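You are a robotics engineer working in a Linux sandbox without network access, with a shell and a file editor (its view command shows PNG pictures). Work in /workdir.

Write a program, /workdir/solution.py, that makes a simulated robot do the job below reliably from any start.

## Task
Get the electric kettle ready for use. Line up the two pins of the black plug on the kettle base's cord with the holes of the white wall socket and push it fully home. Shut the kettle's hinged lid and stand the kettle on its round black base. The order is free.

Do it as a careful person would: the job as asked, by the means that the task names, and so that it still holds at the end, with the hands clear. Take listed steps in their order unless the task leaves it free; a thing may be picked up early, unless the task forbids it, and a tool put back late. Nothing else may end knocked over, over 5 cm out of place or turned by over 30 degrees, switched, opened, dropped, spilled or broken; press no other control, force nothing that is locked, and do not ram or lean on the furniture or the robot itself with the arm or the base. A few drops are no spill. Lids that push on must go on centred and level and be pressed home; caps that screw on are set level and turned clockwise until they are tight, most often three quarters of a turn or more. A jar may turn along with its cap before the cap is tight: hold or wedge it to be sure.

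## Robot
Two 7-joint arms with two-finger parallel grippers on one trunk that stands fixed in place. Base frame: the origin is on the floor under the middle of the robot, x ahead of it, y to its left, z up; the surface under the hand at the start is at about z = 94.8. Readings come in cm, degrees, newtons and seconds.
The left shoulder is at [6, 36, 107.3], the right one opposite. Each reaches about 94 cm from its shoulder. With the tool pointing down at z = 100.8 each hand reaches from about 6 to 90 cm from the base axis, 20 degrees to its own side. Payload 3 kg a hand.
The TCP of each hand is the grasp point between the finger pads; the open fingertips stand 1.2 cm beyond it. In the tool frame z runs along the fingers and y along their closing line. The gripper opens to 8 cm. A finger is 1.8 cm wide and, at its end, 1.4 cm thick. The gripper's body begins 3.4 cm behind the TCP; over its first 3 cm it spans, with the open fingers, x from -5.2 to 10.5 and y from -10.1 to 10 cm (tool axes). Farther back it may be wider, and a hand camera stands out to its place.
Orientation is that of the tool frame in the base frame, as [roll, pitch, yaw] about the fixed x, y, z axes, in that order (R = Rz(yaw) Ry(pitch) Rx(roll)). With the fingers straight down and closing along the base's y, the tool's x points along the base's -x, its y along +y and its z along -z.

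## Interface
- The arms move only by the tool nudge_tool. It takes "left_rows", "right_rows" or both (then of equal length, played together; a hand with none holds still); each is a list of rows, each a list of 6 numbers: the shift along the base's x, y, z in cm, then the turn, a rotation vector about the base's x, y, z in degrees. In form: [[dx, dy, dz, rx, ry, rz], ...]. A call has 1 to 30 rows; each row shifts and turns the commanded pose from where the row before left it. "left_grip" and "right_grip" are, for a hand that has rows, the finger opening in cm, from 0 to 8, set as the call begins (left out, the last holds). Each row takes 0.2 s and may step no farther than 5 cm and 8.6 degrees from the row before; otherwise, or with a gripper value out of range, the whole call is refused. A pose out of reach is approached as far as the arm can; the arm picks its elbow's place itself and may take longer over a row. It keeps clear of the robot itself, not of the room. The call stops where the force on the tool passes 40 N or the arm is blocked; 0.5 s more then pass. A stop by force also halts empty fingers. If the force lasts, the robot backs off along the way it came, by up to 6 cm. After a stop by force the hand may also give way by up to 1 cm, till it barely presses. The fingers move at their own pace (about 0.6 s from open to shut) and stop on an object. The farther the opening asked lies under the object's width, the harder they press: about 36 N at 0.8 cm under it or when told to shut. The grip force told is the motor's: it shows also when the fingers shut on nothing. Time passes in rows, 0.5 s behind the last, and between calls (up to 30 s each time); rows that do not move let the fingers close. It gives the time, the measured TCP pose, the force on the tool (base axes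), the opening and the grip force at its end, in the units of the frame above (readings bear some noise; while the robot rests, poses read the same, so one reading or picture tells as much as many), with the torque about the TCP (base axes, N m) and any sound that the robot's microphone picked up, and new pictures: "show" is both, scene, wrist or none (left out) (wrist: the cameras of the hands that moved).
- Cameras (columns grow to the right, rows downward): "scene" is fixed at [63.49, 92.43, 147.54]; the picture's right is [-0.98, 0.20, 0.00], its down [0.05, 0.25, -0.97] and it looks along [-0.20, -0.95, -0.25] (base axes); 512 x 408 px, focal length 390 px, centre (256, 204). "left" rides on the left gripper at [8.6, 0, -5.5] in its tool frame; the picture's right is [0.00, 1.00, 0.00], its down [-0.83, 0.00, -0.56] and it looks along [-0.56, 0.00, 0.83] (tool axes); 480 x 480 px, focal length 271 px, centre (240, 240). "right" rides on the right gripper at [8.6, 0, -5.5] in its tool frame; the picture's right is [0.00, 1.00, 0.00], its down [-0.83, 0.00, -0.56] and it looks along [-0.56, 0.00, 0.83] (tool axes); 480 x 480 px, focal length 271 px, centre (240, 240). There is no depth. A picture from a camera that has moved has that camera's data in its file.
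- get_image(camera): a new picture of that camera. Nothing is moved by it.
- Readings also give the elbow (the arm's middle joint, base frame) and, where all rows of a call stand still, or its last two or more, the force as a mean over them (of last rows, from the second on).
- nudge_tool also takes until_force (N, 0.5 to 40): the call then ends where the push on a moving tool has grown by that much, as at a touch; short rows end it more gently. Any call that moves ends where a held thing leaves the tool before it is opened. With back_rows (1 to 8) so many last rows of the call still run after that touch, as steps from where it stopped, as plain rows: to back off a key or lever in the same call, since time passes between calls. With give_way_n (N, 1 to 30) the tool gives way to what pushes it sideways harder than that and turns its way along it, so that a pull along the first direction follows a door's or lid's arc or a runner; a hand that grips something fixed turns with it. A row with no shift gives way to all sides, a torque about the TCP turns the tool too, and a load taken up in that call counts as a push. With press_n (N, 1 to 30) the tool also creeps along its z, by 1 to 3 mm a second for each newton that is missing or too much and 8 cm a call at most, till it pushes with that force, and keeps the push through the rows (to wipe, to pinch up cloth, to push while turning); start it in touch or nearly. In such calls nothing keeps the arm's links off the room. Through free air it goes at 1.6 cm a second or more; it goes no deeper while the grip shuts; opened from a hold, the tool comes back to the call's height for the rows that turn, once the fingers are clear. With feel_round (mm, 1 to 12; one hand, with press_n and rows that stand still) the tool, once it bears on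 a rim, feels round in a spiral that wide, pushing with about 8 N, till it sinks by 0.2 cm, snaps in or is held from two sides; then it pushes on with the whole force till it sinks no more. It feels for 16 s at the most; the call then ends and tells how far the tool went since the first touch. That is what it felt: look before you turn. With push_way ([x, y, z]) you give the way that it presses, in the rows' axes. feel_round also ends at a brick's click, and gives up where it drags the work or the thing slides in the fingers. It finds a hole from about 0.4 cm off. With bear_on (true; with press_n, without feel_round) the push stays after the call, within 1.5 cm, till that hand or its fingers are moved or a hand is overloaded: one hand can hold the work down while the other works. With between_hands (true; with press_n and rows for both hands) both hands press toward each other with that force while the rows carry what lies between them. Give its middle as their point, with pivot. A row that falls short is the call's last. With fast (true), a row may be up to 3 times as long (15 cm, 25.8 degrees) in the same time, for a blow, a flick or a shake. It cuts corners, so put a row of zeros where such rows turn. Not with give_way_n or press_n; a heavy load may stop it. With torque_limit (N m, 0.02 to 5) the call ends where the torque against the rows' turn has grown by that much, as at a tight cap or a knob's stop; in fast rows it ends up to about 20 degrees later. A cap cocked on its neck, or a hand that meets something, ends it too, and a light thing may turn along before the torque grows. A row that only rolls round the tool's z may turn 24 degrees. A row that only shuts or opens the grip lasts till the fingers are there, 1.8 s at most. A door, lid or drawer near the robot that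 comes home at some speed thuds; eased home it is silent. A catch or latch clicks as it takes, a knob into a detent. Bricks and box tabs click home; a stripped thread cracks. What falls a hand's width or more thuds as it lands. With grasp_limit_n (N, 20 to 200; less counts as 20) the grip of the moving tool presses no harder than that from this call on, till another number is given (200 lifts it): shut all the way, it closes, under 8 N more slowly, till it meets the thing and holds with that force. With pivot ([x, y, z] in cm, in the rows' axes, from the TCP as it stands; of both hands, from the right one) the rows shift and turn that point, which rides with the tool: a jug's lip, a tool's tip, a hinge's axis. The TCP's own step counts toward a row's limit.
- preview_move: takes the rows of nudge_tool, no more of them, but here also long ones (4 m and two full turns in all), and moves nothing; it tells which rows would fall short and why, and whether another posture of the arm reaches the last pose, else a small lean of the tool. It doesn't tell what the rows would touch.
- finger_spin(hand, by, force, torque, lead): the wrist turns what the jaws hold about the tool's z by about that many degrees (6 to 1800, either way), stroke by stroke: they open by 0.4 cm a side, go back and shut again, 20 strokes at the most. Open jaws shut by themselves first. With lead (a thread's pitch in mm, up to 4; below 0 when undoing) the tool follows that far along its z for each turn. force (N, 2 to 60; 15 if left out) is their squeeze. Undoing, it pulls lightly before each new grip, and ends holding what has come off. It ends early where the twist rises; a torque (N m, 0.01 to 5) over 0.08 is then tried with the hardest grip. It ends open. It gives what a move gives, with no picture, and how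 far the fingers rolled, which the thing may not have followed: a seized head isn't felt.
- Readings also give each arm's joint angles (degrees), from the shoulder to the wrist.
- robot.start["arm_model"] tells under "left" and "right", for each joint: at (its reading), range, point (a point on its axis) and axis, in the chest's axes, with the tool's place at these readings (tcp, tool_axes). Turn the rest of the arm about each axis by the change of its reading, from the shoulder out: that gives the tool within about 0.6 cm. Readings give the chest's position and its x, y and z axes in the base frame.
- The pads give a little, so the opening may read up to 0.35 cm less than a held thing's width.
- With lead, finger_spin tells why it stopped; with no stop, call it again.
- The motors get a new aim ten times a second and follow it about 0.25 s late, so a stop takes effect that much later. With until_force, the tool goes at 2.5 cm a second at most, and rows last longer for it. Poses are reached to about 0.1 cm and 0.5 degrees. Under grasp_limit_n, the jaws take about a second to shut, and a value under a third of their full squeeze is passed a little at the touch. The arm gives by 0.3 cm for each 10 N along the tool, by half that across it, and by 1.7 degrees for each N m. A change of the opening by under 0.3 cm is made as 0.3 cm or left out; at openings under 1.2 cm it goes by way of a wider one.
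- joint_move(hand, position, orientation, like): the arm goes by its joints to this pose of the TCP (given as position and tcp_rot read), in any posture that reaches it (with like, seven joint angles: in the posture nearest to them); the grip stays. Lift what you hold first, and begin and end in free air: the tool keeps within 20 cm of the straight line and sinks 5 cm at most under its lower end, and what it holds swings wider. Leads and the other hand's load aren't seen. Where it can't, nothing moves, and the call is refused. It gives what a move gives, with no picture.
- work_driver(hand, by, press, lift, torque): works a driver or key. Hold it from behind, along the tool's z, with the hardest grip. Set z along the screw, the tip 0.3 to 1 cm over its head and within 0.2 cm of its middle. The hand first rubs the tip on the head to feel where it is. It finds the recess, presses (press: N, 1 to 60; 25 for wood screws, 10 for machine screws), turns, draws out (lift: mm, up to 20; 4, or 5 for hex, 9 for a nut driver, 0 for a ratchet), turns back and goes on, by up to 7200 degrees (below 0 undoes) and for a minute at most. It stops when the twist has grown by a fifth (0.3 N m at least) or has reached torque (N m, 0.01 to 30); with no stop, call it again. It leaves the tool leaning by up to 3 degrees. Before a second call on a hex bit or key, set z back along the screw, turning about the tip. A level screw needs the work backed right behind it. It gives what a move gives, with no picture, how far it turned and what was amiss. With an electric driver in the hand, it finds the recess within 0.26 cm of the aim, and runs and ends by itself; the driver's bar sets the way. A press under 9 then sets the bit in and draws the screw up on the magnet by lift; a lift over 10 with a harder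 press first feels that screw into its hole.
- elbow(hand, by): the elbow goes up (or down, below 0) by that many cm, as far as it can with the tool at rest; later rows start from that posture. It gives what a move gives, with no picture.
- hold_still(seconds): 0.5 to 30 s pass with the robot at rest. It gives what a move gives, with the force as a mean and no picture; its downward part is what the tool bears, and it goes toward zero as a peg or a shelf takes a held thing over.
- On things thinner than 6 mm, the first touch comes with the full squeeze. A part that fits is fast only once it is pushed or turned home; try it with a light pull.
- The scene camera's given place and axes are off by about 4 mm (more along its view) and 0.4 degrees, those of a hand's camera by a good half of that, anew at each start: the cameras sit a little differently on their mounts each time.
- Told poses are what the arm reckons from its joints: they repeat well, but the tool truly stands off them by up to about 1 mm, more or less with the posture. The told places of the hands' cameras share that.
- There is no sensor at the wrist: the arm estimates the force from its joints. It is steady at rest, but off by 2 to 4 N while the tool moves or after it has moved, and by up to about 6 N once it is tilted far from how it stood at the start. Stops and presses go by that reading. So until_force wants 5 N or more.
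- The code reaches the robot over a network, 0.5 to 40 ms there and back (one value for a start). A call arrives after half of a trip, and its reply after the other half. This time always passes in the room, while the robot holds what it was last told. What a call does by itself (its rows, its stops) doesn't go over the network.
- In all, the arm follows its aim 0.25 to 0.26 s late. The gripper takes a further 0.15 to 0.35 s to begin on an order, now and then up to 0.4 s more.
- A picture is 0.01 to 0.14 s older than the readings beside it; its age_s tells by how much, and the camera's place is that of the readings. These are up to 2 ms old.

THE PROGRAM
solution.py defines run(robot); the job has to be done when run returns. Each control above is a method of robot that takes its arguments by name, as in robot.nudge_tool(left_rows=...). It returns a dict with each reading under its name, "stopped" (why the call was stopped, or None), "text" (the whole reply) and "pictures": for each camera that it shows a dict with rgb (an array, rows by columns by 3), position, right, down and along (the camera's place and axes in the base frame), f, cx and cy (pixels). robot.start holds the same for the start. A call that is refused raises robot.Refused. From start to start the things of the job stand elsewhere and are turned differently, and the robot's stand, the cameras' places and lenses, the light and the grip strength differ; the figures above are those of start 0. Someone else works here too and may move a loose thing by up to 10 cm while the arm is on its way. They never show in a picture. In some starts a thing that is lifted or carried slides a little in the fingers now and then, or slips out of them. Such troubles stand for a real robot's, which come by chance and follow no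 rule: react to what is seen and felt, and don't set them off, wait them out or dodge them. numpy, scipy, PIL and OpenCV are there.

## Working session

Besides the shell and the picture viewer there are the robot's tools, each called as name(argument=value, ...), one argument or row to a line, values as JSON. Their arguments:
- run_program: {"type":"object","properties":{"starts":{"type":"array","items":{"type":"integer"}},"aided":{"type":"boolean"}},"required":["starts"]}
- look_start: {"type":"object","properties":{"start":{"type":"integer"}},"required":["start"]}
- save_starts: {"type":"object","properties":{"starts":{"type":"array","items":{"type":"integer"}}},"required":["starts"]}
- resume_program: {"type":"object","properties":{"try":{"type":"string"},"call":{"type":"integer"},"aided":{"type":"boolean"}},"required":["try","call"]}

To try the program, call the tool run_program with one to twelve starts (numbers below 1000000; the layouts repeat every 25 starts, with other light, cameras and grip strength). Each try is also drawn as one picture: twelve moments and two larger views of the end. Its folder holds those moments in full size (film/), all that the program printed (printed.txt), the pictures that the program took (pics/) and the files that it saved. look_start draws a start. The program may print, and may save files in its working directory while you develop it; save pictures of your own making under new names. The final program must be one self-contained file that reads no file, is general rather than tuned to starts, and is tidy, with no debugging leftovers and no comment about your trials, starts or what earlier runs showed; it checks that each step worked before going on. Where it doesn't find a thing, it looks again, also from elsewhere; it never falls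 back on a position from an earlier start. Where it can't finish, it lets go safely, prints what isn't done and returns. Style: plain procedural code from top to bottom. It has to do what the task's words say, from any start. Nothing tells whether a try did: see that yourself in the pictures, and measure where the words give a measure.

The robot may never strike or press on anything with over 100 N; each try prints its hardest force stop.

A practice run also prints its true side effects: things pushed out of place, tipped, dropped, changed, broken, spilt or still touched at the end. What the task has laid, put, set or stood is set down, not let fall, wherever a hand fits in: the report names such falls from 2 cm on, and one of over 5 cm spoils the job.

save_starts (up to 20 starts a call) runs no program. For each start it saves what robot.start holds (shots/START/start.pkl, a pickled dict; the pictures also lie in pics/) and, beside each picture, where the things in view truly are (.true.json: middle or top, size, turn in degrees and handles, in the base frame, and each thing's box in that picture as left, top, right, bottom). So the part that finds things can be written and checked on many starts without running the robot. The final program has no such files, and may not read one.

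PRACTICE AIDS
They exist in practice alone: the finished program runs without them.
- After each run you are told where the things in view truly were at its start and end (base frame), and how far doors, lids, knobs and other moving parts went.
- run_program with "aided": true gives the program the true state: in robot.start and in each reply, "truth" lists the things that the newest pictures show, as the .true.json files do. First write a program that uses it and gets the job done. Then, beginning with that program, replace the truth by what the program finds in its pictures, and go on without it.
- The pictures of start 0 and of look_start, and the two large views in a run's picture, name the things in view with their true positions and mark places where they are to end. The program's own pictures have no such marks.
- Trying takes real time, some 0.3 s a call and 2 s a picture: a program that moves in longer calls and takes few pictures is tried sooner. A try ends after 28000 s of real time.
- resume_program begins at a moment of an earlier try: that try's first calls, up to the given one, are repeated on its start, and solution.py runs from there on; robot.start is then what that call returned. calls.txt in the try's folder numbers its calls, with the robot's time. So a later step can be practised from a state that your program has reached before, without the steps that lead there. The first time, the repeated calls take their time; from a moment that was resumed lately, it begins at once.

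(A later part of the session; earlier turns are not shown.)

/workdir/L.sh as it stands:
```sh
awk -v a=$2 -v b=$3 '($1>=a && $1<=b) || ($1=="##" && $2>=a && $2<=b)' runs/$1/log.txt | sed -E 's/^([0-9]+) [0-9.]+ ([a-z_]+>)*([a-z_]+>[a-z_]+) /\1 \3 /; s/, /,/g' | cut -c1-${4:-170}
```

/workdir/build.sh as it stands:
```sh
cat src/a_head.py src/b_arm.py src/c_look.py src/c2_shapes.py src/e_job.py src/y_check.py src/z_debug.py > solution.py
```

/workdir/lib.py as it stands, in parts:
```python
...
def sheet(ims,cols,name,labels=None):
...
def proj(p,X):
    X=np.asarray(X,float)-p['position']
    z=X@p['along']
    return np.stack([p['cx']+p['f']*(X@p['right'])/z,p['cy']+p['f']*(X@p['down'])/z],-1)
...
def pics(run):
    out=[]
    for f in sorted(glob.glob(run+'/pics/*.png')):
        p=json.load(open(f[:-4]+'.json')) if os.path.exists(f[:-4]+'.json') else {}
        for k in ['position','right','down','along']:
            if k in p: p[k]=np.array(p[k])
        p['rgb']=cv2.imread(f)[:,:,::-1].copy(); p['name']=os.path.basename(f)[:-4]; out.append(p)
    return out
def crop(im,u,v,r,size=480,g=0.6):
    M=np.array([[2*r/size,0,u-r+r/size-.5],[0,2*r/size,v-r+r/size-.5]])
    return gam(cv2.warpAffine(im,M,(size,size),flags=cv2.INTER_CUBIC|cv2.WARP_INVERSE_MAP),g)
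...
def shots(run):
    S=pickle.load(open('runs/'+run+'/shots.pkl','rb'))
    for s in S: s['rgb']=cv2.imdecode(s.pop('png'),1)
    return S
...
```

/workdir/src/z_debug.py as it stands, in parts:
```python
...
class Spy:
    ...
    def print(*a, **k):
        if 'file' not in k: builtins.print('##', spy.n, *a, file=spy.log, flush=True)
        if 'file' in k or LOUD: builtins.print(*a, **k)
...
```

run_program(
  starts=[401,403,404,415,417,422,423,419,424,402,420,407],
)

```text
start 401: the program ran to its end; ended at 340 s after 222 calls; force stops 0; side effects: none; picture: runs/031_start401/film.png
truly, at the start (base frame, cm): kettle plug middle [75.2, -21.3, 96.9], turned -63.0 degrees; wall socket middle [95.2, -21.5, 103.6], turned -90.0 degrees; kettle lid middle [33.6, 15.2, 120.4], turned to 81.8 degrees (shut 0.0, open 82.0); kettle middle [32.5, 13.3, 104.6], turned 58.0 degrees; kettle base top [83.8, -5.9, 96.5], turned -169.0 degrees; dish cloth middle [58.2, -27.2, 94.9], its own corners [[47.8, -16.4, 95.1], [47.2, -37.0, 94.9], [68.1, -37.7, 94.9], [68.6, -17.0, 94.9]], 100% lying open; kettle switch middle [42.0, 10.3, 97.0], turned to 0.0 degrees (shut 0.0, open 14.0); kettle base cord middle [72.4, -18.6, 95.8]
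truly, at the end (base frame, cm): kettle plug middle [93.8, -21.5, 103.6], turned -90.0 degrees; wall socket middle [95.2, -21.5, 103.6], turned -90.0 degrees; kettle lid middle [85.8, -4.1, 116.3], turned to -0.0 degrees (shut 0.0, open 82.0); kettle middle [83.0, -4.6, 106.2], turned -170.0 degrees; light switch rocker middle [93.3, -47.0, 134.3], turned to 7.0 degrees (shut -7.0, open 7.0); teacup middle [102.0, -27.0, 113.1], turned -40.0 degrees; teacup middle [102.0, -14.5, 113.1], turned -50.0 degrees; kitchen scale middle [80.0, -35.0, 95.7], turned -90.0 degrees; dish cloth middle [58.2, -27.2, 94.9], its own corners [[47.8, -16.4, 95.1], [47.2, -37.0, 94.9], [68.1, -37.7, 94.9], [68.6, -17.0, 94.9]], 100% lying open; kettle base cord middle [88.0, -18.9, 96.3]; kitchen scale tare button middle [71.4, -40.5, 96.7], slid to -0.0 (shut 0.0, open 0.2); breaded croquette middle [56.5, -3.0, 96.2]; teacup middle [102.0, -2.0, 113.1], turned -60.0 degrees; kettle base middle [86.0, -3.8, 95.9], turned -145.0 degrees; breaded croquette middle [57.4, 2.4, 96.2]; steel pan middle [56.5, 5.0, 96.8], turned -90.0 degrees
truly, parts that move: kettle lid turns from 0 (shut) to 82 (open) degrees: 81.8 at the start, -0 to 81.8 on the way, -0 at the end; kettle switch turns from 0 (shut) to 14 (open) degrees: 0 at the start, 0 to 0 on the way, 0 at the end; soap pump slides from 0 (shut) to 14 (open) mm: -0 at the start, -0 to -0 on the way, -0 at the end; light switch rocker turns from -7 (shut) to 7 (open) degrees: 7 at the start, 7 to 7 on the way, 7 at the end; kitchen scale tare button slides from 0 (shut) to 2 (open) mm: -0 at the start, -0 to -0 on the way, -0 at the end

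start 403: the program ran to its end; ended at 357 s after 227 calls; force stops 0; side effects: none; picture: runs/031_start403/film.png
truly, at the start (base frame, cm): kettle plug middle [78.3, -20.5, 96.9], turned -68.0 degrees; wall socket middle [95.2, -21.5, 103.6], turned -90.0 degrees; kettle lid middle [27.5, -1.1, 120.4], turned to 81.8 degrees (shut 0.0, open 82.0); kettle middle [27.2, 1.1, 104.6], turned -84.0 degrees; kettle base top [85.9, -4.9, 96.5], turned -169.0 degrees
truly, at the end (base frame, cm): kettle plug middle [93.8, -21.5, 103.6], turned -90.0 degrees; wall socket middle [95.2, -21.5, 103.6], turned -90.0 degrees; kettle lid middle [85.6, -5.0, 116.3], turned to -0.0 degrees (shut 0.0, open 82.0); kettle middle [82.8, -5.4, 106.2], turned -170.0 degrees; teacup middle [102.0, -27.0, 113.1], turned -40.0 degrees; teacup middle [102.0, -14.5, 113.1], turned -50.0 degrees; kitchen scale middle [80.0, -35.0, 95.7], turned -90.0 degrees; dish cloth middle [58.2, -27.2, 94.9], its own corners [[47.8, -16.4, 95.1], [47.2, -37.0, 94.9], [68.1, -37.7, 94.9], [68.6, -17.0, 94.9]], 100% lying open; kettle base cord middle [87.8, -19.5, 96.3]; kitchen scale tare button middle [71.4, -40.5, 96.7], slid to -0.0 (shut 0.0, open 0.2); kettle base middle [85.9, -4.7, 95.9], turned -143.0 degrees; breaded croquette middle [56.5, -3.0, 96.2]; kettle switch middle [78.8, 3.7, 98.6], turned to 0.0 degrees (shut 0.0, open 14.0); teacup middle [102.0, -2.0, 113.1], turned -60.0 degrees; breaded croquette middle [57.4, 2.4, 96.2]; steel pan middle [56.5, 5.0, 96.8], turned -90.0 degrees
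truly, parts that move: kettle lid turns from 0 (shut) to 82 (open) degrees: 81.8 at the start, -0 to 81.8 on the way, -0 at the end; kettle switch turns from 0 (shut) to 14 (open) degrees: 0 at the start, 0 to 0 on the way, 0 at the end; kitchen scale tare button slides from 0 (shut) to 2 (open) mm: -0 at the start, -0 to -0 on the way, -0 at the end

start 404: the program ran to its end; ended at 301 s after 191 calls; force stops 0; side effects: none; picture: runs/031_start404/film.png
truly, at the start (base frame, cm): kettle plug middle [70.0, -6.6, 96.9], turned -18.0 degrees; wall socket middle [95.2, -21.5, 103.6], turned -90.0 degrees; kettle lid middle [28.4, 4.8, 120.4], turned to 81.8 degrees (shut 0.0, open 82.0); kettle middle [28.1, 7.0, 104.6], turned -84.0 degrees; kettle base top [84.4, -4.6, 96.5], turned 178.0 degrees
truly, at the end (base frame, cm): kettle plug middle [93.8, -21.5, 103.6], turned -90.0 degrees; wall socket middle [95.2, -21.5, 103.6], turned -90.0 degrees; kettle lid middle [85.6, -10.8, 116.3], turned to -0.0 degrees (shut 0.0, open 82.0); kettle middle [82.9, -11.2, 106.2], turned -170.0 degrees; dish cloth middle [58.2, -27.2, 94.9], its own corners [[47.8, -16.4, 95.1], [47.2, -37.0, 94.9], [68.1, -37.7, 94.9], [68.6, -17.0, 94.9]], 100% lying open; kitchen scale middle [80.0, -35.0, 95.7], turned -90.0 degrees; teacup middle [102.0, -27.0, 113.1], turned -40.0 degrees; kettle base cord middle [92.8, -22.4, 96.6]; kettle switch middle [78.8, -2.1, 98.6], turned to 0.0 degrees (shut 0.0, open 14.0); kettle base middle [86.0, -10.5, 95.9], turned -106.0 degrees; teacup middle [102.0, -14.5, 113.1], turned -50.0 degrees; breaded croquette middle [56.5, -3.0, 96.2]; breaded croquette middle [57.4, 2.4, 96.2]; teacup middle [102.0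, -2.0, 113.1], turned -60.0 degrees; steel pan middle [56.5, 5.0, 96.8], turned -90.0 degrees
truly, parts that move: kettle lid turns from 0 (shut) to 82 (open) degrees: 81.8 at the start, -0 to 81.8 on the way, -0 at the end; kettle switch turns from 0 (shut) to 14 (open) degrees: 0 at the start, 0 to 0 on the way, 0 at the end; light switch rocker turns from -7 (shut) to 7 (open) degrees: 7 at the start, 7 to 7 on the way, 7 at the end; kitchen scale tare button slides from 0 (shut) to 2 (open) mm: -0 at the start, -0 to -0 on the way, -0 at the end

start 415: the program ran to its end; ended at 341 s after 223 calls; force stops 0; side effects: none; picture: runs/031_start415/film.png
truly, at the start (base frame, cm): kettle plug middle [74.6, -22.3, 96.9], turned -86.0 degrees; wall socket middle [95.2, -21.5, 103.6], turned -90.0 degrees; kettle lid middle [32.0, 9.0, 120.4], turned to 81.8 degrees (shut 0.0, open 82.0); kettle middle [32.1, 6.8, 104.6], turned 93.0 degrees; kettle base top [82.7, -5.8, 96.5], turned -169.0 degrees; kettle switch middle [41.7, 9.7, 97.0], turned to 0.0 degrees (shut 0.0, open 14.0); breaded croquette middle [55.7, 13.0, 96.2]; side plate middle [56.5, 30.0, 95.8], turned -90.0 degrees; breaded croquette middle [56.6, 7.6, 96.2]; steel pan middle [56.5, 5.0, 96.8], turned -90.0 degrees
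truly, at the end (base frame, cm): kettle plug middle [93.8, -21.5, 103.6], turned -90.0 degrees; wall socket middle [95.2, -21.5, 103.6], turned -90.0 degrees; kettle lid middle [85.7, -3.1, 116.3], turned to -0.0 degrees (shut 0.0, open 82.0); kettle middle [83.0, -3.6, 106.2], turned -170.0 degrees; teacup middle [102.0, -27.0, 113.1], turned -40.0 degrees; kitchen scale tare button middle [71.4, -40.5, 96.7], slid to -0.0 (shut 0.0, open 0.2); kitchen scale middle [80.0, -35.0, 95.7], turned -90.0 degrees; dish cloth middle [58.2, -27.2, 94.9], its own corners [[47.8, -16.4, 95.1], [47.2, -37.0, 94.9], [68.1, -37.7, 94.9], [68.6, -17.0, 94.9]], 100% lying open; teacup middle [102.0, -14.5, 113.1], turned -50.0 degrees; kettle base cord middle [88.4, -18.6, 96.2]; teacup middle [102.0, -2.0, 113.1], turned -60.0 degrees; breaded croquette middle [56.5, -3.0, 96.2]; kettle base middle [86.0, -2.9, 95.9], turned -137.0 degrees; tumbler middle [113.0, -20.0, 114.6], turned -90.0 degrees; noodle bowl middle [56.5, 50.0, 98.7], turned -90.0 degrees
truly, parts that move: kettle lid turns from 0 (shut) to 82 (open) degrees: 81.8 at the start, -0 to 81.8 on the way, -0 at the end; kettle switch turns from 0 (shut) to 14 (open) degrees: 0 at the start, 0 to 0 on the way, 0 at the end; kitchen scale tare button slides from 0 (shut) to 2 (open) mm: -0 at the start, -0 to -0 on the way, -0 at the end

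start 417: the program ran to its end; ended at 347 s after 217 calls; force stops 0; side effects: none; picture: runs/031_start417/film.png
truly, at the start (base frame, cm): kettle plug middle [79.4, -22.3, 96.9], turned 174.0 degrees; wall socket middle [95.2, -21.5, 103.6], turned -90.0 degrees; kettle lid middle [29.7, -16.2, 120.4], turned to 81.8 degrees (shut 0.0, open 82.0); kettle middle [31.7, -15.5, 104.6], turned -162.0 degrees; kettle base top [78.0, -5.2, 96.5], turned -90.0 degrees; breaded croquette middle [56.6, 7.6, 96.2]; steel pan middle [56.5, 5.0, 96.8], turned -90.0 degrees; breaded croquette middle [55.7, 13.0, 96.2]; breaded croquette middle [57.4, 2.4, 96.2]; breaded croquette middle [56.5, -3.0, 96.2]; kettle switch middle [26.4, -7.0, 97.0], turned to 0.0 degrees (shut 0.0, open 14.0); measuring jug middle [74.5, 24.0, 102.0], turned -90.0 degrees; side plate middle [56.5, 30.0, 95.8], turned -90.0 degrees
truly, at the end (base frame, cm): kettle plug middle [93.8, -21.5, 103.6], turned -90.0 degrees; wall socket middle [95.2, -21.5, 103.6], turned -90.0 degrees; kettle lid middle [79.4, -7.5, 116.3], turned to -0.0 degrees (shut 0.0, open 82.0); kettle middle [76.6, -7.9, 106.2], turned -170.0 degrees; dish cloth middle [58.2, -27.2, 94.9], its own corners [[47.8, -16.4, 95.1], [47.2, -37.0, 94.9], [68.1, -37.7, 94.9], [68.6, -17.0, 94.9]], 100% lying open; kitchen scale middle [80.0, -35.0, 95.7], turned -90.0 degrees; light switch rocker middle [93.3, -47.0, 134.3], turned to 7.0 degrees (shut -7.0, open 7.0); teacup middle [102.0, -27.0, 113.1], turned -40.0 degrees; kettle base cord middle [90.4, -17.2, 97.9]; kettle base middle [79.5, -7.3, 95.9], turned -75.0 degrees; teacup middle [102.0, -14.5, 113.1], turned -50.0 degrees; kettle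 switch middle [72.6, 1.1, 98.6], turned to 0.0 degrees (shut 0.0, open 14.0); breaded croquette middle [56.5, -3.0, 96.2]; breaded croquette middle [57.4, 2.4, 96.2]; teacup middle [102.0, -2.0, 113.1], turned -60.0 degrees; steel pan middle [56.5, 5.0, 96.8], turned -90.0 degrees
truly, parts that move: kettle lid turns from 0 (shut) to 82 (open) degrees: 81.8 at the start, -0 to 81.8 on the way, -0 at the end; kettle switch turns from 0 (shut) to 14 (open) degrees: 0 at the start, 0 to 0 on the way, 0 at the end; light switch rocker turns from -7 (shut) to 7 (open) degrees: 7 at the start, 7 to 7 on the way, 7 at the end; kitchen scale tare button slides from 0 (shut) to 2 (open) mm: -0 at the start, -0 to -0 on the way, -0 at the end

start 422: the program ran to its end; ended at 329 s after 215 calls; force stops 0; side effects: none; picture: runs/031_start422/film.png
truly, at the start (base frame, cm): kettle plug middle [81.0, -13.6, 96.9], turned -108.0 degrees; wall socket middle [95.2, -16.5, 103.6], turned -90.0 degrees; kettle lid middle [30.8, -12.5, 120.4], turned to 81.8 degrees (shut 0.0, open 82.0); kettle middle [31.3, -10.3, 104.6], turned -105.0 degrees; kettle base top [78.0, -0.2, 96.5], turned -90.0 degrees; light switch rocker middle [93.3, -42.0, 134.3], turned to 7.0 degrees (shut -7.0, open 7.0); dish cloth middle [58.2, -22.2, 94.9], its own corners [[47.8, -11.4, 95.1], [47.2, -32.0, 94.9], [68.1, -32.7, 94.9], [68.6, -12.0, 94.9]], 100% lying open; kitchen scale tare button middle [71.4, -35.5, 96.7], slid to -0.0 (shut 0.0, open 0.2)
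truly, at the end (base frame, cm): kettle plug middle [93.8, -16.5, 103.6], turned -90.0 degrees; wall socket middle [95.2, -16.5, 103.6], turned -90.0 degrees; kettle lid middle [80.7, -0.4, 116.3], turned to -0.0 degrees (shut 0.0, open 82.0); kettle middle [77.9, -0.8, 106.2], turned -170.0 degrees; dish cloth middle [58.2, -22.2, 94.9], its own corners [[47.8, -11.4, 95.1], [47.2, -32.0, 94.9], [68.1, -32.7, 94.9], [68.6, -12.0, 94.9]], 100% lying open; kitchen scale middle [80.0, -30.0, 95.7], turned -90.0 degrees; light switch rocker middle [93.3, -42.0, 134.3], turned to 7.0 degrees (shut -7.0, open 7.0); teacup middle [102.0, -22.0, 113.1], turned -40.0 degrees; teacup middle [102.0, -9.5, 113.1], turned -50.0 degrees; kettle base cord middle [91.8, -10.8, 96.3]; kettle base middle [80.6, -0.1, 95.9], turned -65.0 degrees; breaded croquette middle [56.5, 2.0, 96.2]; kettle switch middle [73.9, 8.3, 98.6], turned to 0.0 degrees (shut 0.0, open 14.0); breaded croquette middle [57.4, 7.4, 96.2]; teacup middle [102.0, 3.0, 113.1], turned -60.0 degrees; steel pan middle [56.5, 10.0, 96.8], turned -90.0 degrees
truly, parts that move: kettle lid turns from 0 (shut) to 82 (open) degrees: 81.8 at the start, -0 to 81.8 on the way, -0 at the end; light switch rocker turns from -7 (shut) to 7 (open) degrees: 7 at the start, 7 to 7 on the way, 7 at the end; kitchen scale tare button slides from 0 (shut) to 2 (open) mm: -0 at the start, -0 to -0 on the way, -0 at the end; kettle switch turns from 0 (shut) to 14 (open) degrees: 0 at the start, 0 to 0 on the way, 0 at the end

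start 423: the program ran to its end; ended at 294 s after 186 calls; force stops 0; side effects: none; picture: runs/031_start423/film.png
truly, at the start (base frame, cm): kettle plug middle [76.5, -16.1, 96.9], turned -179.0 degrees; wall socket middle [95.2, -16.5, 103.6], turned -90.0 degrees; kettle lid middle [32.7, 14.0, 120.4], turned to 81.8 degrees (shut 0.0, open 82.0); kettle middle [30.6, 14.6, 104.6], turned -17.0 degrees; kettle base top [78.0, -0.2, 96.5], turned -90.0 degrees; light switch rocker middle [93.4, -42.0, 134.3], turned to 7.0 degrees (shut -7.0, open 7.0); kitchen scale tare button middle [71.4, -35.5, 96.7], slid to -0.0 (shut 0.0, open 0.2); dish cloth middle [58.2, -22.2, 94.9], its own corners [[47.8, -11.3, 95.1], [47.2, -32.0, 94.9], [68.1, -32.7, 94.9], [68.6, -12.0, 94.9]], 100% lying open; kitchen scale middle [80.0, -30.0, 95.7], turned -90.0 degrees
truly, at the end (base frame, cm): kettle plug middle [93.8, -16.5, 103.6], turned -90.0 degrees; wall socket middle [95.2, -16.5, 103.6], turned -90.0 degrees; kettle lid middle [79.6, -1.4, 116.3], turned to -0.0 degrees (shut 0.0, open 82.0); kettle middle [76.8, -1.9, 106.2], turned -170.0 degrees; dish cloth middle [58.2, -22.2, 94.9], its own corners [[47.8, -11.3, 95.1], [47.2, -32.0, 94.9], [68.1, -32.7, 94.9], [68.6, -12.0, 94.9]], 100% lying open; kitchen scale middle [80.0, -30.0, 95.7], turned -90.0 degrees; light switch rocker middle [93.4, -42.0, 134.3], turned to 7.0 degrees (shut -7.0, open 7.0); teacup middle [102.0, -22.0, 113.1], turned -40.0 degrees; kettle base cord middle [90.2, -11.4, 97.9]; kettle base middle [79.7, -0.9, 95.9], turned -74.0 degrees; teacup middle [102.0, -9.5, 113.1], turned -50.0 degrees; breaded croquette middle [56.5, 2.0, 96.2]; kettle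 switch middle [72.7, 7.2, 98.6], turned to 0.0 degrees (shut 0.0, open 14.0); breaded croquette middle [57.4, 7.4, 96.2]; teacup middle [102.0, 3.0, 113.1], turned -60.0 degrees; steel pan middle [56.5, 10.0, 96.8], turned -90.0 degrees
truly, parts that move: kettle lid turns from 0 (shut) to 82 (open) degrees: 81.8 at the start, -0 to 81.8 on the way, -0 at the end; light switch rocker turns from -7 (shut) to 7 (open) degrees: 7 at the start, 7 to 7 on the way, 7 at the end; kitchen scale tare button slides from 0 (shut) to 2 (open) mm: -0 at the start, -0 to -0 on the way, -0 at the end; kettle switch turns from 0 (shut) to 14 (open) degrees: 0 at the start, 0 to 0 on the way, 0 at the end

start 419: the program ran to its end; ended at 439 s after 288 calls; force stops 0; side effects: none; picture: runs/031_start419/film.png
truly, at the start (base frame, cm): kettle plug middle [78.0, -28.1, 96.8], turned 43.0 degrees; wall socket middle [100.2, -26.5, 103.6], turned -90.0 degrees; kettle lid middle [35.0, 12.3, 120.4], turned to 81.8 degrees (shut 0.0, open 82.0); kettle middle [36.0, 10.3, 104.6], turned 115.0 degrees; kettle base top [85.1, -10.6, 96.5], turned -94.0 degrees; kettle switch middle [43.7, 16.6, 97.0], turned to 0.0 degrees (shut 0.0, open 14.0); breaded croquette middle [60.7, 8.0, 96.2]; side plate middle [61.5, 25.0, 95.8], turned -90.0 degrees; breaded croquette middle [61.6, 2.6, 96.2]; steel pan middle [61.5, 0.0, 96.8], turned -90.0 degrees
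truly, at the end (base frame, cm): kettle plug middle [98.8, -26.5, 103.6], turned -90.0 degrees; wall socket middle [100.2, -26.5, 103.6], turned -90.0 degrees; kettle lid middle [85.9, -9.7, 116.3], turned to -0.0 degrees (shut 0.0, open 82.0); kettle middle [83.1, -10.1, 106.2], turned -170.0 degrees; kitchen scale tare button middle [76.4, -45.5, 96.7], slid to -0.0 (shut 0.0, open 0.2); kitchen scale middle [85.0, -40.0, 95.7], turned -90.0 degrees; teacup middle [107.0, -32.0, 113.1], turned -40.0 degrees; dish cloth middle [63.2, -32.2, 94.9], its own corners [[52.8, -21.4, 95.1], [52.2, -42.0, 94.9], [73.1, -42.7, 94.9], [73.6, -22.0, 94.9]], 100% lying open; teacup middle [107.0, -19.5, 113.1], turned -50.0 degrees; kettle base cord middle [96.5, -22.2, 96.9]; kettle base middle [85.9, -9.4, 95.9], turned -78.0 degrees; breaded croquette middle [61.5, -8.0, 96.2]; kettle switch middle [79.1, -1.0, 98.6], turned to 0.0 degrees (shut 0.0, open 14.0); teacup middle [107.0, -7.0, 113.1], turned -60.0 degrees
truly, parts that move: kettle lid turns from 0 (shut) to 82 (open) degrees: 81.8 at the start, -0 to 81.8 on the way, -0 at the end; kettle switch turns from 0 (shut) to 14 (open) degrees: 0 at the start, 0 to 0 on the way, 0 at the end; kitchen scale tare button slides from 0 (shut) to 2 (open) mm: -0 at the start, -0 to -0 on the way, -0 at the end

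start 424: the program ran to its end; ended at 1423 s after 878 calls; force stops 0; side effects: none; picture: runs/031_start424/film.png
truly, at the start (base frame, cm): kettle plug middle [68.3, -0.6, 96.9], turned -18.0 degrees; wall socket middle [95.2, -21.5, 103.6], turned -90.0 degrees; kettle lid middle [31.0, -2.4, 120.4], turned to 81.8 degrees (shut 0.0, open 82.0); kettle middle [32.1, -4.2, 104.6], turned 119.0 degrees; kettle base top [83.7, -4.8, 96.5], turned 94.0 degrees
truly, at the end (base frame, cm): kettle plug middle [67.8, -0.7, 96.9], turned -20.0 degrees; wall socket middle [95.2, -21.5, 103.6], turned -90.0 degrees; kettle lid middle [83.1, -5.0, 116.3], turned to -0.0 degrees (shut 0.0, open 82.0); kettle middle [80.3, -5.5, 106.2], turned -170.0 degrees; light switch rocker middle [93.4, -47.0, 134.3], turned to 7.0 degrees (shut -7.0, open 7.0); teacup middle [102.0, -27.0, 113.1], turned -40.0 degrees; kitchen scale tare button middle [71.4, -40.5, 96.7], slid to -0.0 (shut 0.0, open 0.2); kitchen scale middle [80.0, -35.0, 95.7], turned -90.0 degrees; dish cloth middle [58.2, -27.2, 94.9], its own corners [[47.8, -16.3, 95.1], [47.2, -37.0, 94.9], [68.1, -37.7, 94.9], [68.6, -17.0, 94.9]], 100% lying open; teacup middle [102.0, -14.5, 113.1], turned -50.0 degrees; kettle base cord middle [70.8, -2.3, 96.6]; kettle base middle [83.6, -4.9, 95.9], turned 96.0 degrees; teacup middle [102.0, -2.0, 113.1], turned -60.0 degrees; kettle switch middle [76.3, 3.6, 98.6], turned to 0.0 degrees (shut 0.0, open 14.0); breaded croquette middle [56.4, -2.7, 96.2]; tumbler middle [113.0, -20.0, 114.6], turned -90.0 degrees
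truly, parts that move: kettle lid turns from 0 (shut) to 82 (open) degrees: 81.8 at the start, -0 to 81.8 on the way, -0 at the end; kettle switch turns from 0 (shut) to 14 (open) degrees: 0 at the start, 0 to 0 on the way, 0 at the end; soap pump slides from 0 (shut) to 14 (open) mm: -0 at the start, -0 to -0 on the way, -0 at the end; light switch rocker turns from -7 (shut) to 7 (open) degrees: 7 at the start, 7 to 7 on the way, 7 at the end; kitchen scale tare button slides from 0 (shut) to 2 (open) mm: -0 at the start, -0 to -0 on the way, -0 at the end
Not done: plugging in (the plug is not between the fingers).
Not done: keeping the plug in (the plug is not to be seen in the socket).

start 402: the program ran to its end; ended at 357 s after 234 calls; force stops 0; side effects: none; picture: runs/031_start402/film.png
truly, at the start (base frame, cm): kettle plug middle [77.5, -27.9, 96.9], turned 29.0 degrees; wall socket middle [100.2, -26.5, 103.6], turned -90.0 degrees; kettle lid middle [33.6, 11.0, 120.4], turned to 81.8 degrees (shut 0.0, open 82.0); kettle middle [34.9, 9.2, 104.6], turned 123.0 degrees; kettle base top [89.9, -13.6, 96.5], turned -169.0 degrees
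truly, at the end (base frame, cm): kettle plug middle [98.8, -26.5, 103.6], turned -90.0 degrees; wall socket middle [100.2, -26.5, 103.6], turned -90.0 degrees; kettle lid middle [90.9, -12.4, 116.3], turned to -0.0 degrees (shut 0.0, open 82.0); kettle middle [88.2, -12.8, 106.2], turned -171.0 degrees; kitchen scale tare button middle [76.4, -45.5, 96.7], slid to -0.0 (shut 0.0, open 0.2); kitchen scale middle [85.0, -40.0, 95.7], turned -90.0 degrees; teacup middle [107.0, -32.0, 113.1], turned -40.0 degrees; dish cloth middle [63.2, -32.2, 94.9], its own corners [[52.8, -21.3, 95.1], [52.2, -42.0, 94.9], [73.1, -42.7, 94.9], [73.6, -22.0, 94.9]], 100% lying open; kettle base cord middle [92.4, -24.8, 97.5]; teacup middle [107.0, -19.5, 113.1], turned -50.0 degrees; kettle base middle [91.0, -12.3, 95.9], turned -149.0 degrees; kettle switch middle [84.2, -3.7, 98.6], turned to 0.0 degrees (shut 0.0, open 14.0); breaded croquette middle [61.5, -8.0, 96.2]; teacup middle [107.0, -7.0, 113.1], turned -60.0 degrees
truly, parts that move: kettle lid turns from 0 (shut) to 82 (open) degrees: 81.8 at the start, -0 to 81.8 on the way, -0 at the end; kettle switch turns from 0 (shut) to 14 (open) degrees: 0 at the start, 0 to 0 on the way, 0 at the end; kitchen scale tare button slides from 0 (shut) to 2 (open) mm: -0 at the start, -0 to -0 on the way, -0 at the end

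start 420: the program ran to its end; ended at 579 s after 365 calls; force stops 0; side effects: none; picture: runs/031_start420/film.png
truly, at the start (base frame, cm): kettle plug middle [71.7, -30.9, 96.9], turned 12.0 degrees; wall socket middle [95.2, -31.5, 103.6], turned -90.0 degrees; kettle lid middle [33.6, 9.9, 120.4], turned to 81.8 degrees (shut 0.0, open 82.0); kettle middle [32.5, 8.0, 104.6], turned 57.0 degrees; kettle base top [83.3, -17.0, 96.5], turned -169.0 degrees; dish cloth middle [58.2, -37.2, 94.9], its own corners [[47.8, -26.4, 95.1], [47.2, -47.0, 94.9], [68.1, -47.7, 94.9], [68.6, -27.0, 94.9]], 100% lying open; breaded croquette middle [56.5, -13.0, 96.2]
truly, at the end (base frame, cm): kettle plug middle [93.7, -31.5, 103.6], turned -90.0 degrees; wall socket middle [95.2, -31.5, 103.6], turned -90.0 degrees; kettle lid middle [83.7, -18.1, 116.3], turned to -0.0 degrees (shut 0.0, open 82.0); kettle middle [80.9, -18.5, 106.2], turned -170.0 degrees; light switch rocker middle [93.3, -57.0, 134.3], turned to 7.0 degrees (shut -7.0, open 7.0); kitchen scale tare button middle [71.4, -50.5, 96.7], slid to -0.0 (shut 0.0, open 0.2); kitchen scale middle [80.0, -45.0, 95.7], turned -90.0 degrees; teacup middle [102.0, -37.0, 113.1], turned -40.0 degrees; dish cloth middle [58.2, -37.2, 94.9], its own corners [[47.7, -26.4, 95.1], [47.2, -47.0, 94.9], [68.1, -47.7, 94.9], [68.6, -27.0, 94.9]], 100% lying open; kettle base cord middle [86.7, -31.0, 96.8]; teacup middle [102.0, -24.5, 113.1], turned -50.0 degrees; kettle base middle [83.9, -17.9, 95.9], turned -146.0 degrees; kettle switch middle [76.8, -9.4, 98.6], turned to 0.0 degrees (shut 0.0, open 14.0); breaded croquette middle [56.5, -13.0, 96.2]; teacup middle [102.0, -12.0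, 113.1], turned -60.0 degrees
truly, parts that move: kettle lid turns from 0 (shut) to 82 (open) degrees: 81.8 at the start, -0 to 81.8 on the way, -0 at the end; kettle switch turns from 0 (shut) to 14 (open) degrees: 0 at the start, 0 to 0 on the way, 0 at the end; soap pump slides from 0 (shut) to 14 (open) mm: -0 at the start, -0 to -0 on the way, -0 at the end; light switch rocker turns from -7 (shut) to 7 (open) degrees: 7 at the start, 7 to 7 on the way, 7 at the end; kitchen scale tare button slides from 0 (shut) to 2 (open) mm: -0 at the start, -0 to -0 on the way, -0 at the end

start 407: the program ran to its end; ended at 420 s after 265 calls; force stops 0; side effects: none; picture: runs/031_start407/film.png
truly, at the start (base frame, cm): kettle plug middle [78.2, -21.2, 96.9], turned 80.0 degrees; wall socket middle [95.2, -21.5, 103.6], turned -90.0 degrees; kettle lid middle [37.9, -1.3, 120.4], turned to 81.8 degrees (shut 0.0, open 82.0); kettle middle [38.0, -3.5, 104.6], turned 93.0 degrees; kettle base top [78.0, -5.2, 96.5], turned -90.0 degrees; kettle switch middle [47.6, -0.6, 97.0], turned to 0.0 degrees (shut 0.0, open 14.0); breaded croquette middle [56.6, 7.6, 96.2]; breaded croquette middle [55.7, 13.0, 96.2]; steel pan middle [56.5, 5.0, 96.8], turned -90.0 degrees; breaded croquette middle [57.4, 2.4, 96.2]; breaded croquette middle [56.5, -3.0, 96.2]; side plate middle [56.5, 30.0, 95.8], turned -90.0 degrees; measuring jug middle [74.5, 24.0, 102.0], turned -90.0 degrees
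truly, at the end (base frame, cm): kettle plug middle [93.7, -21.5, 103.6], turned -90.0 degrees; wall socket middle [95.2, -21.5, 103.6], turned -90.0 degrees; kettle lid middle [78.0, -5.0, 116.3], turned to -0.0 degrees (shut 0.0, open 82.0); kettle middle [75.3, -5.5, 106.2], turned -170.0 degrees; kitchen scale tare button middle [71.4, -40.5, 96.7], slid to -0.0 (shut 0.0, open 0.2); dish cloth middle [58.2, -27.2, 94.9], its own corners [[47.8, -16.4, 95.1], [47.2, -37.0, 94.9], [68.1, -37.7, 94.9], [68.6, -17.0, 94.9]], 100% lying open; kitchen scale middle [80.0, -35.0, 95.7], turned -90.0 degrees; teacup middle [102.0, -27.0, 113.1], turned -40.0 degrees; kettle base cord middle [89.9, -16.5, 97.5]; teacup middle [102.0, -14.5, 113.1], turned -50.0 degrees; kettle base middle [78.1, -5.0, 95.9], turned -88.0 degrees; breaded croquette middle [56.5, -3.0, 96.2]; kettle switch middle [71.2, 3.6, 98.6], turned to 0.0 degrees (shut 0.0, open 14.0); breaded croquette middle [57.4, 2.4, 96.2]; teacup middle [102.0, -2.0, 113.1], turned -60.0 degrees; steel pan middle [56.5, 5.0, 96.8], turned -90.0 degrees
truly, parts that move: kettle lid turns from 0 (shut) to 82 (open) degrees: 81.8 at the start, -0 to 81.8 on the way, -0 at the end; kettle switch turns from 0 (shut) to 14 (open) degrees: 0 at the start, 0 to 0 on the way, 0 at the end; soap pump slides from 0 (shut) to 14 (open) mm: -0 at the start, -0 to -0 on the way, -0 at the end; kitchen scale tare button slides from 0 (shut) to 2 (open) mm: -0 at the start, -0 to -0 on the way, -0 at the end
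```

```bash
cd /workdir && for d in runs/031_*; do echo "$d: $(cat $d/printed.txt | head -3) snap=$(grep -c snap $d/calls.txt)"; done; ls runs/031_start401 runs/031_start401/film; tail -2 runs/031_start401/calls.txt | cut -c1-200
```

```text
runs/031_start401:  snap=0
runs/031_start402:  snap=0
runs/031_start403:  snap=0
runs/031_start404:  snap=0
runs/031_start407:  snap=0
runs/031_start415:  snap=0
runs/031_start417:  snap=0
runs/031_start419:  snap=0
runs/031_start420:  snap=0
runs/031_start422:  snap=0
runs/031_start423:  snap=0
runs/031_start424: Not done: plugging in (the plug is not between the fingers).
Not done: keeping the plug in (the plug is not to be seen in the socket). snap=0
runs/031_start401:
calls.txt
film
film.png
pics
printed.txt
solution.py

runs/031_start401/film:
00_0s.png
01_23s.png
02_41s.png
03_64s.png
04_81s.png
05_106s.png
06_133s.png
07_165s.png
08_195s.png
09_243s.png
10_286s.png
11_340s.png
220 339.4 s joint_move
221 340.3 s nudge_tool
```

```bash
cd /workdir && sh build.sh && cat >> solution.py <<'EOF'
_att=attempt
def attempt(robot,step,tries):
    if step.__name__ in ('stand_kettle','keep_lid_shut','stand_back'): return None
    return _att(robot,step,2)
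EOF
```

```text
(no output)
```

run_program(
  starts=[424],
  aided=true,
)

```text
start 424: the program ran to its end; ended at 246 s after 148 calls; force stops 1, the hardest at 40 N; side effects: none; picture: runs/032_start424/film.png
truly, at the start (base frame, cm): kettle plug middle [68.3, -0.6, 96.9], turned -18.0 degrees; wall socket middle [95.2, -21.5, 103.6], turned -90.0 degrees; kettle lid middle [31.0, -2.4, 120.4], turned to 81.8 degrees (shut 0.0, open 82.0); kettle middle [32.1, -4.2, 104.6], turned 119.0 degrees; kettle base top [83.7, -4.8, 96.5], turned 94.0 degrees
truly, at the end (base frame, cm): kettle plug middle [93.7, -21.5, 103.6], turned -90.0 degrees; wall socket middle [95.2, -21.5, 103.6], turned -90.0 degrees; kettle lid middle [33.4, -6.7, 114.7], turned to -0.0 degrees (shut 0.0, open 82.0); kettle middle [32.1, -4.2, 104.6], turned 119.0 degrees; kettle base top [86.0, -10.1, 96.5], turned -137.0 degrees; kettle base cord middle [90.2, -21.3, 97.9]; teacup middle [102.0, -14.5, 113.1], turned -50.0 degrees; kettle base middle [86.0, -10.1, 95.9], turned -137.0 degrees; teacup middle [102.0, -27.0, 113.1], turned -40.0 degrees; teacup middle [102.0, -2.0, 113.1], turned -60.0 degrees; kitchen scale middle [80.0, -35.0, 95.7], turned -90.0 degrees; tumbler middle [113.0, -20.0, 114.6], turned -90.0 degrees; tumbler middle [113.0, -10.5, 114.6], turned -90.0 degrees; dish cloth middle [58.2, -27.2, 94.9], its own corners [[47.8, -16.3, 95.1], [47.2, -37.0, 94.9], [68.1, -37.7, 94.9], [68.6, -17.0, 94.9]], 100% lying open; funnel middle [85.0, 13.0, 101.0], turned -90.0 degrees; breaded croquette middle [56.2, -3.0, 96.2]
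truly, parts that move: kettle lid turns from 0 (shut) to 82 (open) degrees: 81.8 at the start, -0 to 81.8 on the way, -0 at the end; kettle switch turns from 0 (shut) to 14 (open) degrees: 0 at the start, 0 to 0 on the way, 0 at the end; soap pump slides from 0 (shut) to 14 (open) mm: -0 at the start, -0 to -0 on the way, -0 at the end; light switch rocker turns from -7 (shut) to 7 (open) degrees: 7 at the start, 7 to 7 on the way, 7 at the end; kitchen scale tare button slides from 0 (shut) to 2 (open) mm: -0 at the start, -0 to -0 on the way, -0 at the end
```

```bash
cd /workdir && r=$(ls runs | tail -1); echo $r; sh L.sh $r 40 400 250 | grep -E "^##|pick_plug|reach|back_off|set_down" | sed -E 's/ \[[-0-9,]+\] F/ F/; s/M \[[^]]*\]//; s/ttle\[.*//; s/stopped in row ([0-9]+).*/STOP/' | head -60
```

```text
032_start424
## 65 plug total [0.71 0.6 ] up [-0.04 -0.03  1.  ]
## 65 E plug 0.71 [-0.1  0.2  0. ] [-2.  3. -0.] 1
71 grasp_plug>pick_plug r [67.41,-0.42,101.51] F [1.0,-0.1,1.1]  w 4.39   plug[68.3,-0.6,96.9]/-18.0/1 
72 reach>glide r [68.3,-0.21,100.64] F [-0.8,-0.3,-0.5]  w 4.39   plug[68.3,-0.6,96.9]/-18.0/1 
73 reach>glide r [68.25,-0.28,99.77] F [0.0,-1.0,2.8]  w 4.39  STOP
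74 pick_plug>glide r [67.44,-0.48,101.4] F [2.0,-0.5,0.3]  w 4.39   plug[68.1,-0.5,96.9]/-17.0/1 
75 grasp_plug>pick_plug r [67.37,-0.47,101.39] F [2.7,-0.3,0.4]  w 3.82   plug[68.1,-0.5,96.9]/-17.0/1 
76 reach>glide r [68.31,-0.19,100.67] F [0.2,1.2,1.4]  w 3.82   plug[68.1,-0.5,96.9]/-17.0/1 
77 reach>glide r [68.21,-0.46,98.28] F [1.1,-2.5,-0.4]  w 3.82   plug[68.1,-0.8,96.8]/-15.0/22 
78 pick_plug>take r [68.28,-0.42,98.31] F [-0.3,0.8,-0.1]  w 3.56   plug[68.1,-0.7,96.8]/-18.0/22 
## 93 plug_before_socket 0.5783035206585123 0.9999022483825684 [ 0.15  0.06 -0.25]
## 93 E inhand [-0.1 -0.  -0.3] [ -0. -15.  -1.] 113
## 99 E inhand [ 0.1 -0.   0.1] [ -0. -16.  -0.] 99
## 106 went [ 0.51  0.08 -0.02] [-0.9 -0.1 -1. ]
## 107 FEEL clock: 191.3
## 112 pushed  [-36.4  -3.3  -4. ]
## 120 pushed  [-35.2  -2.3  -3. ]
## 130 pushed  [-37.5  -4.6  -1.7]
## 138 pushed snap [-22.3  -3.1  -1. ]
## 148 plug_gap 0.9109905483342019 [-0.03  0.01  0.03] [-0.17  0.47  0.44]
```

```bash
cd /workdir && python - <<'EOF'
import lib,cv2,numpy as np
c=np.array([68.3,-0.6,97.4])
ims=[];lab=[]
def add(s,l):
    for k in ('position','right','down','along'): s[k]=np.array(s[k])
    u,v=lib.proj(s,c); r=6.5*s['f']/np.linalg.norm(c-s['position'])
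    ims.append(lib.crop(s['rgb'],u,v,r,256,.6)); lab.append(l)
for s in lib.shots('032_start424'):
    if 54<=s['n']<=70 and np.linalg.norm(c-s['position'])<22: add(s,s['n'])
P=[p for p in lib.pics('runs/031_start424') if 'position' in p and np.linalg.norm(c-p['position'])<16]
print([p['name'] for p in P])
for p in P[:5]: add(p,p['name'])
lib.sheet(ims,5,'v/a.png',lab)
EOF
awk '$1>=64 && $1<=130 {printf "%s:%s%s ", $1,$2,substr($4,1,1)}' runs/031_start424/calls.txt
```

```text
['090_right', '102_right', '140_right', '151_right', '188_right', '199_right', '239_right', '250_right', '284_right', '295_right', '332_right', '344_right', '388_right', '400_right', '437_right', '448_right', '484_right', '495_right', '539_right', '550_right', '586_right', '597_right', '633_right', '644_right', '687_right', '698_right', '734_right', '745_right', '778_right', '790_right']
64:116.0j 65:116.9n 66:125.3j 67:126.8j 68:128.5j 69:130.3j 70:131.2n 71:132.3n 72:133.4n 73:134.8n 74:135.7n 75:136.6n 76:137.7n 77:138.9n 78:139.8n 79:142.8j 80:143.7n 81:144.8n 82:145.9n 83:147.4n 84:148.5n 85:149.4j 86:150.3j 87:152.0n 88:153.2n 89:157.2n 90:158.3n 91:161.2j 92:162.1n 93:163.7j 94:165.0j 95:165.9n 96:168.7j 97:170.3n 98:172.1j 99:173.0n 100:175.1j 101:176.0n 102:178.9j 103:181.4j 104:182.3n 105:184.5j 106:185.4n 107:188.1j 108:189.0n 109:197.5j 110:199.2j 111:201.7j 112:202.6n 113:203.7n 114:204.8n 115:206.2n 116:207.1n 117:208.2n 118:209.3n 119:210.4n 120:211.1n 121:214.1j 122:215.0n 123:215.9n 124:217.1n 125:218.6n 126:220.2n 127:220.9j 128:221.7j 129:223.5n 130:224.6n 
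```

View /workdir/v/a.png

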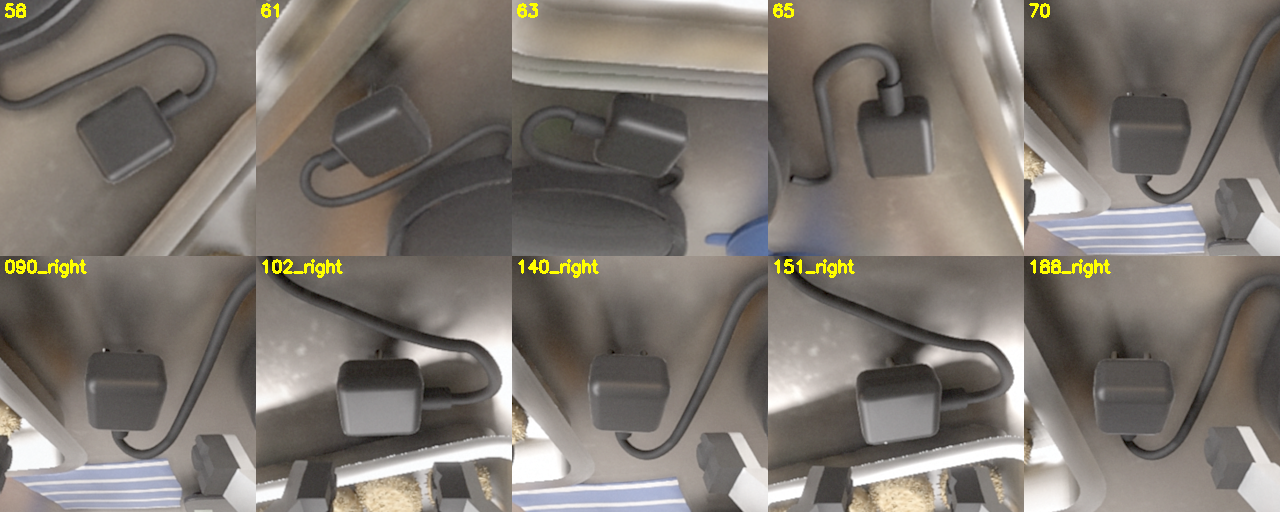

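```bash
cd /workdir && sh L.sh 032_start424 104 139 300 | grep -v "^##" | sed -E 's/ [a-z_]+>/ /; s/ \[[-0-9,]+\] F/ F/; s/ttle\[.*//; s/stopped in row.*plug\[/STOP plug[/; s/ w [0-9.]+ +/ /' | cut -c1-125
```

```text
104 take_posture r [90.22,-21.49,104.55] F [0.6,2.3,-1.1] M [-0.21,-0.21,-0.12] plug[91.3,-21.5,103.6]/-90.0/86 
105 glide r [90.33,-21.44,104.57] F [0.4,0.5,-1.7] M [-0.21,-0.31,-0.04] plug[91.4,-21.5,103.5]/-90.0/83 
106 glide r [90.86,-21.37,104.52] F [-0.9,-0.1,-1.0] M [-0.18,-0.09,0.02] STOP plug[92.0,-21.4,103.5]/-90.0/83 
107 insert_plug r [91.38,-21.49,104.88] F [-0.5,0.3,-2.0] M [-0.22,-0.33,0.03] STOP plug[92.5,-21.5,103.8]/-90.0/83 
108 push_home r [91.39,-21.49,104.89] F [-9.7,-1.1,-2.2] M [-0.27,-0.2,0.03] plug[92.5,-21.5,103.8]/-90.0/82 
109 push_home r [91.42,-21.48,104.9] F [-16.5,-0.6,-2.1] M [-0.35,-0.11,-0.12] plug[92.5,-21.5,103.9]/-90.0/82 
110 push_home r [91.48,-21.49,104.92] F [-23.8,-1.3,-3.4] M [-0.36,-0.16,-0.11] plug[92.6,-21.5,103.8]/-90.0/82 
111 push_home r [91.5,-21.49,104.93] F [-30.8,-2.1,-3.5] M [-0.38,-0.13,-0.13] plug[92.6,-21.5,103.9]/-90.0/82 
112 push_home r [91.52,-21.49,104.94] F [-36.4,-3.3,-4.0] M [-0.37,-0.13,-0.15] plug[92.6,-21.5,103.9]/-90.0/81 
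113 push_home r [91.51,-21.49,104.93] F [-17.8,-0.7,-3.2] M [-0.42,-0.27,-0.13] plug[92.6,-21.5,103.9]/-90.0/82 
114 rock_plug r [91.43,-21.5,104.7] F [-2.2,1.0,-3.5] M [-0.22,-0.37,-0.05] plug[92.6,-21.5,103.7]/-90.0/86 
115 push_home r [91.44,-21.5,104.71] F [-9.9,-1.6,-3.7] M [-0.2,-0.36,-0.02] plug[92.6,-21.5,103.7]/-90.0/86 
116 push_home r [91.66,-21.48,104.7] F [-13.0,0.6,-2.3] M [-0.37,-0.37,-0.16] plug[92.8,-21.5,103.7]/-90.0/86 
117 push_home r [91.74,-21.48,104.69] F [-18.6,-1.0,-2.4] M [-0.33,-0.4,-0.15] plug[92.9,-21.5,103.7]/-90.0/86 
118 push_home r [91.77,-21.48,104.69] F [-27.0,-1.5,-2.4] M [-0.34,-0.36,-0.22] plug[92.9,-21.5,103.7]/-90.0/86 
119 push_home r [91.79,-21.48,104.7] F [-32.1,-2.7,-2.6] M [-0.33,-0.35,-0.19] plug[92.9,-21.5,103.7]/-90.0/86 
120 push_home r [91.78,-21.47,104.72] F [-35.2,-2.3,-3.0] M [-0.32,-0.35,-0.22] plug[92.9,-21.5,103.7]/-90.0/86 
121 push_home r [91.78,-21.47,104.71] F [-19.8,-1.1,-2.3] M [-0.33,-0.44,-0.16] plug[92.9,-21.5,103.7]/-90.0/86 
122 rock_plug r [91.83,-21.48,104.75] F [-10.2,-0.6,-4.9] M [-0.32,-0.89,0.04] plug[92.9,-21.5,103.7]/-90.0/85 
123 push_home r [91.83,-21.48,104.75] F [-18.7,-1.3,-5.2] M [-0.35,-0.8,0.06] plug[92.9,-21.5,103.7]/-90.0/85 
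124 push_home r [91.85,-21.49,104.74] F [-26.9,-1.7,-5.5] M [-0.34,-0.73,-0.04] plug[92.9,-21.5,103.7]/-90.0/85 
125 push_home r [91.85,-21.49,104.74] F [-32.4,-2.7,-5.3] M [-0.34,-0.68,0.03] plug[92.9,-21.5,103.7]/-90.0/85 
126 push_home r [91.84,-21.49,104.71] F [-11.3,-1.9,-0.7] M [-0.16,-0.72,0.02] STOP plug[92.9,-21.5,103.7]/-90.0/86 
127 push_home r [91.84,-21.49,104.71] F [-17.8,-1.9,-1.2] M [-0.17,-0.64,-0.01] plug[92.9,-21.5,103.7]/-90.0/85 
128 push_home r [91.85,-21.49,104.72] F [-26.8,-2.7,-1.6] M [-0.17,-0.62,-0.05] plug[92.9,-21.5,103.7]/-90.0/85 
129 push_home r [91.85,-21.49,104.72] F [-32.1,-3.6,-1.7] M [-0.19,-0.58,-0.06] plug[92.9,-21.5,103.7]/-90.0/85 
130 push_home r [91.85,-21.49,104.72] F [-37.5,-4.6,-1.7] M [-0.17,-0.54,-0.09] plug[92.9,-21.5,103.7]/-90.0/85 
131 push_home r [91.85,-21.49,104.71] F [-17.8,-2.0,-1.8] M [-0.2,-0.59,-0.03] plug[92.9,-21.5,103.7]/-90.0/86 
132 rock_plug r [91.82,-21.5,104.55] F [2.8,-0.5,-0.3] M [-0.05,-0.4,-0.05] plug[92.9,-21.5,103.6]/-90.0/89 
133 push_home r [91.82,-21.5,104.56] F [-4.9,-1.3,-0.7] M [-0.04,-0.31,-0.04] plug[92.9,-21.5,103.6]/-90.0/89 
134 push_home r [92.01,-21.48,104.56] F [-7.4,-2.3,0.0] M [0.0,-0.38,-0.04] plug[93.1,-21.5,103.6]/-90.0/89 
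135 push_home r [92.1,-21.49,104.57] F [-12.4,-2.7,-0.7] M [-0.05,-0.35,-0.05] plug[93.2,-21.5,103.6]/-90.0/89 
136 push_home r [92.19,-21.49,104.56] F [-18.1,-3.7,-1.2] M [-0.08,-0.27,0.03] plug[93.3,-21.5,103.6]/-90.0/89 
137 push_home r [92.28,-21.49,104.57] F [-23.5,-4.2,-1.7] M [-0.15,-0.23,-0.04] plug[93.4,-21.5,103.6]/-90.0/89 
138 push_home r [92.57,-21.5,104.56] F [-22.3,-3.1,-1.0] M [-0.19,-0.19,-0.15] snap  plug[93.7,-21.5,103.6]/-90.0/89 
139 push_home r [92.57,-21.5,104.55] F [-2.1,0.1,0.1] M [-0.22,-0.26,-0.13] plug[93.7,-21.5,103.6]/-90.0/89 
```

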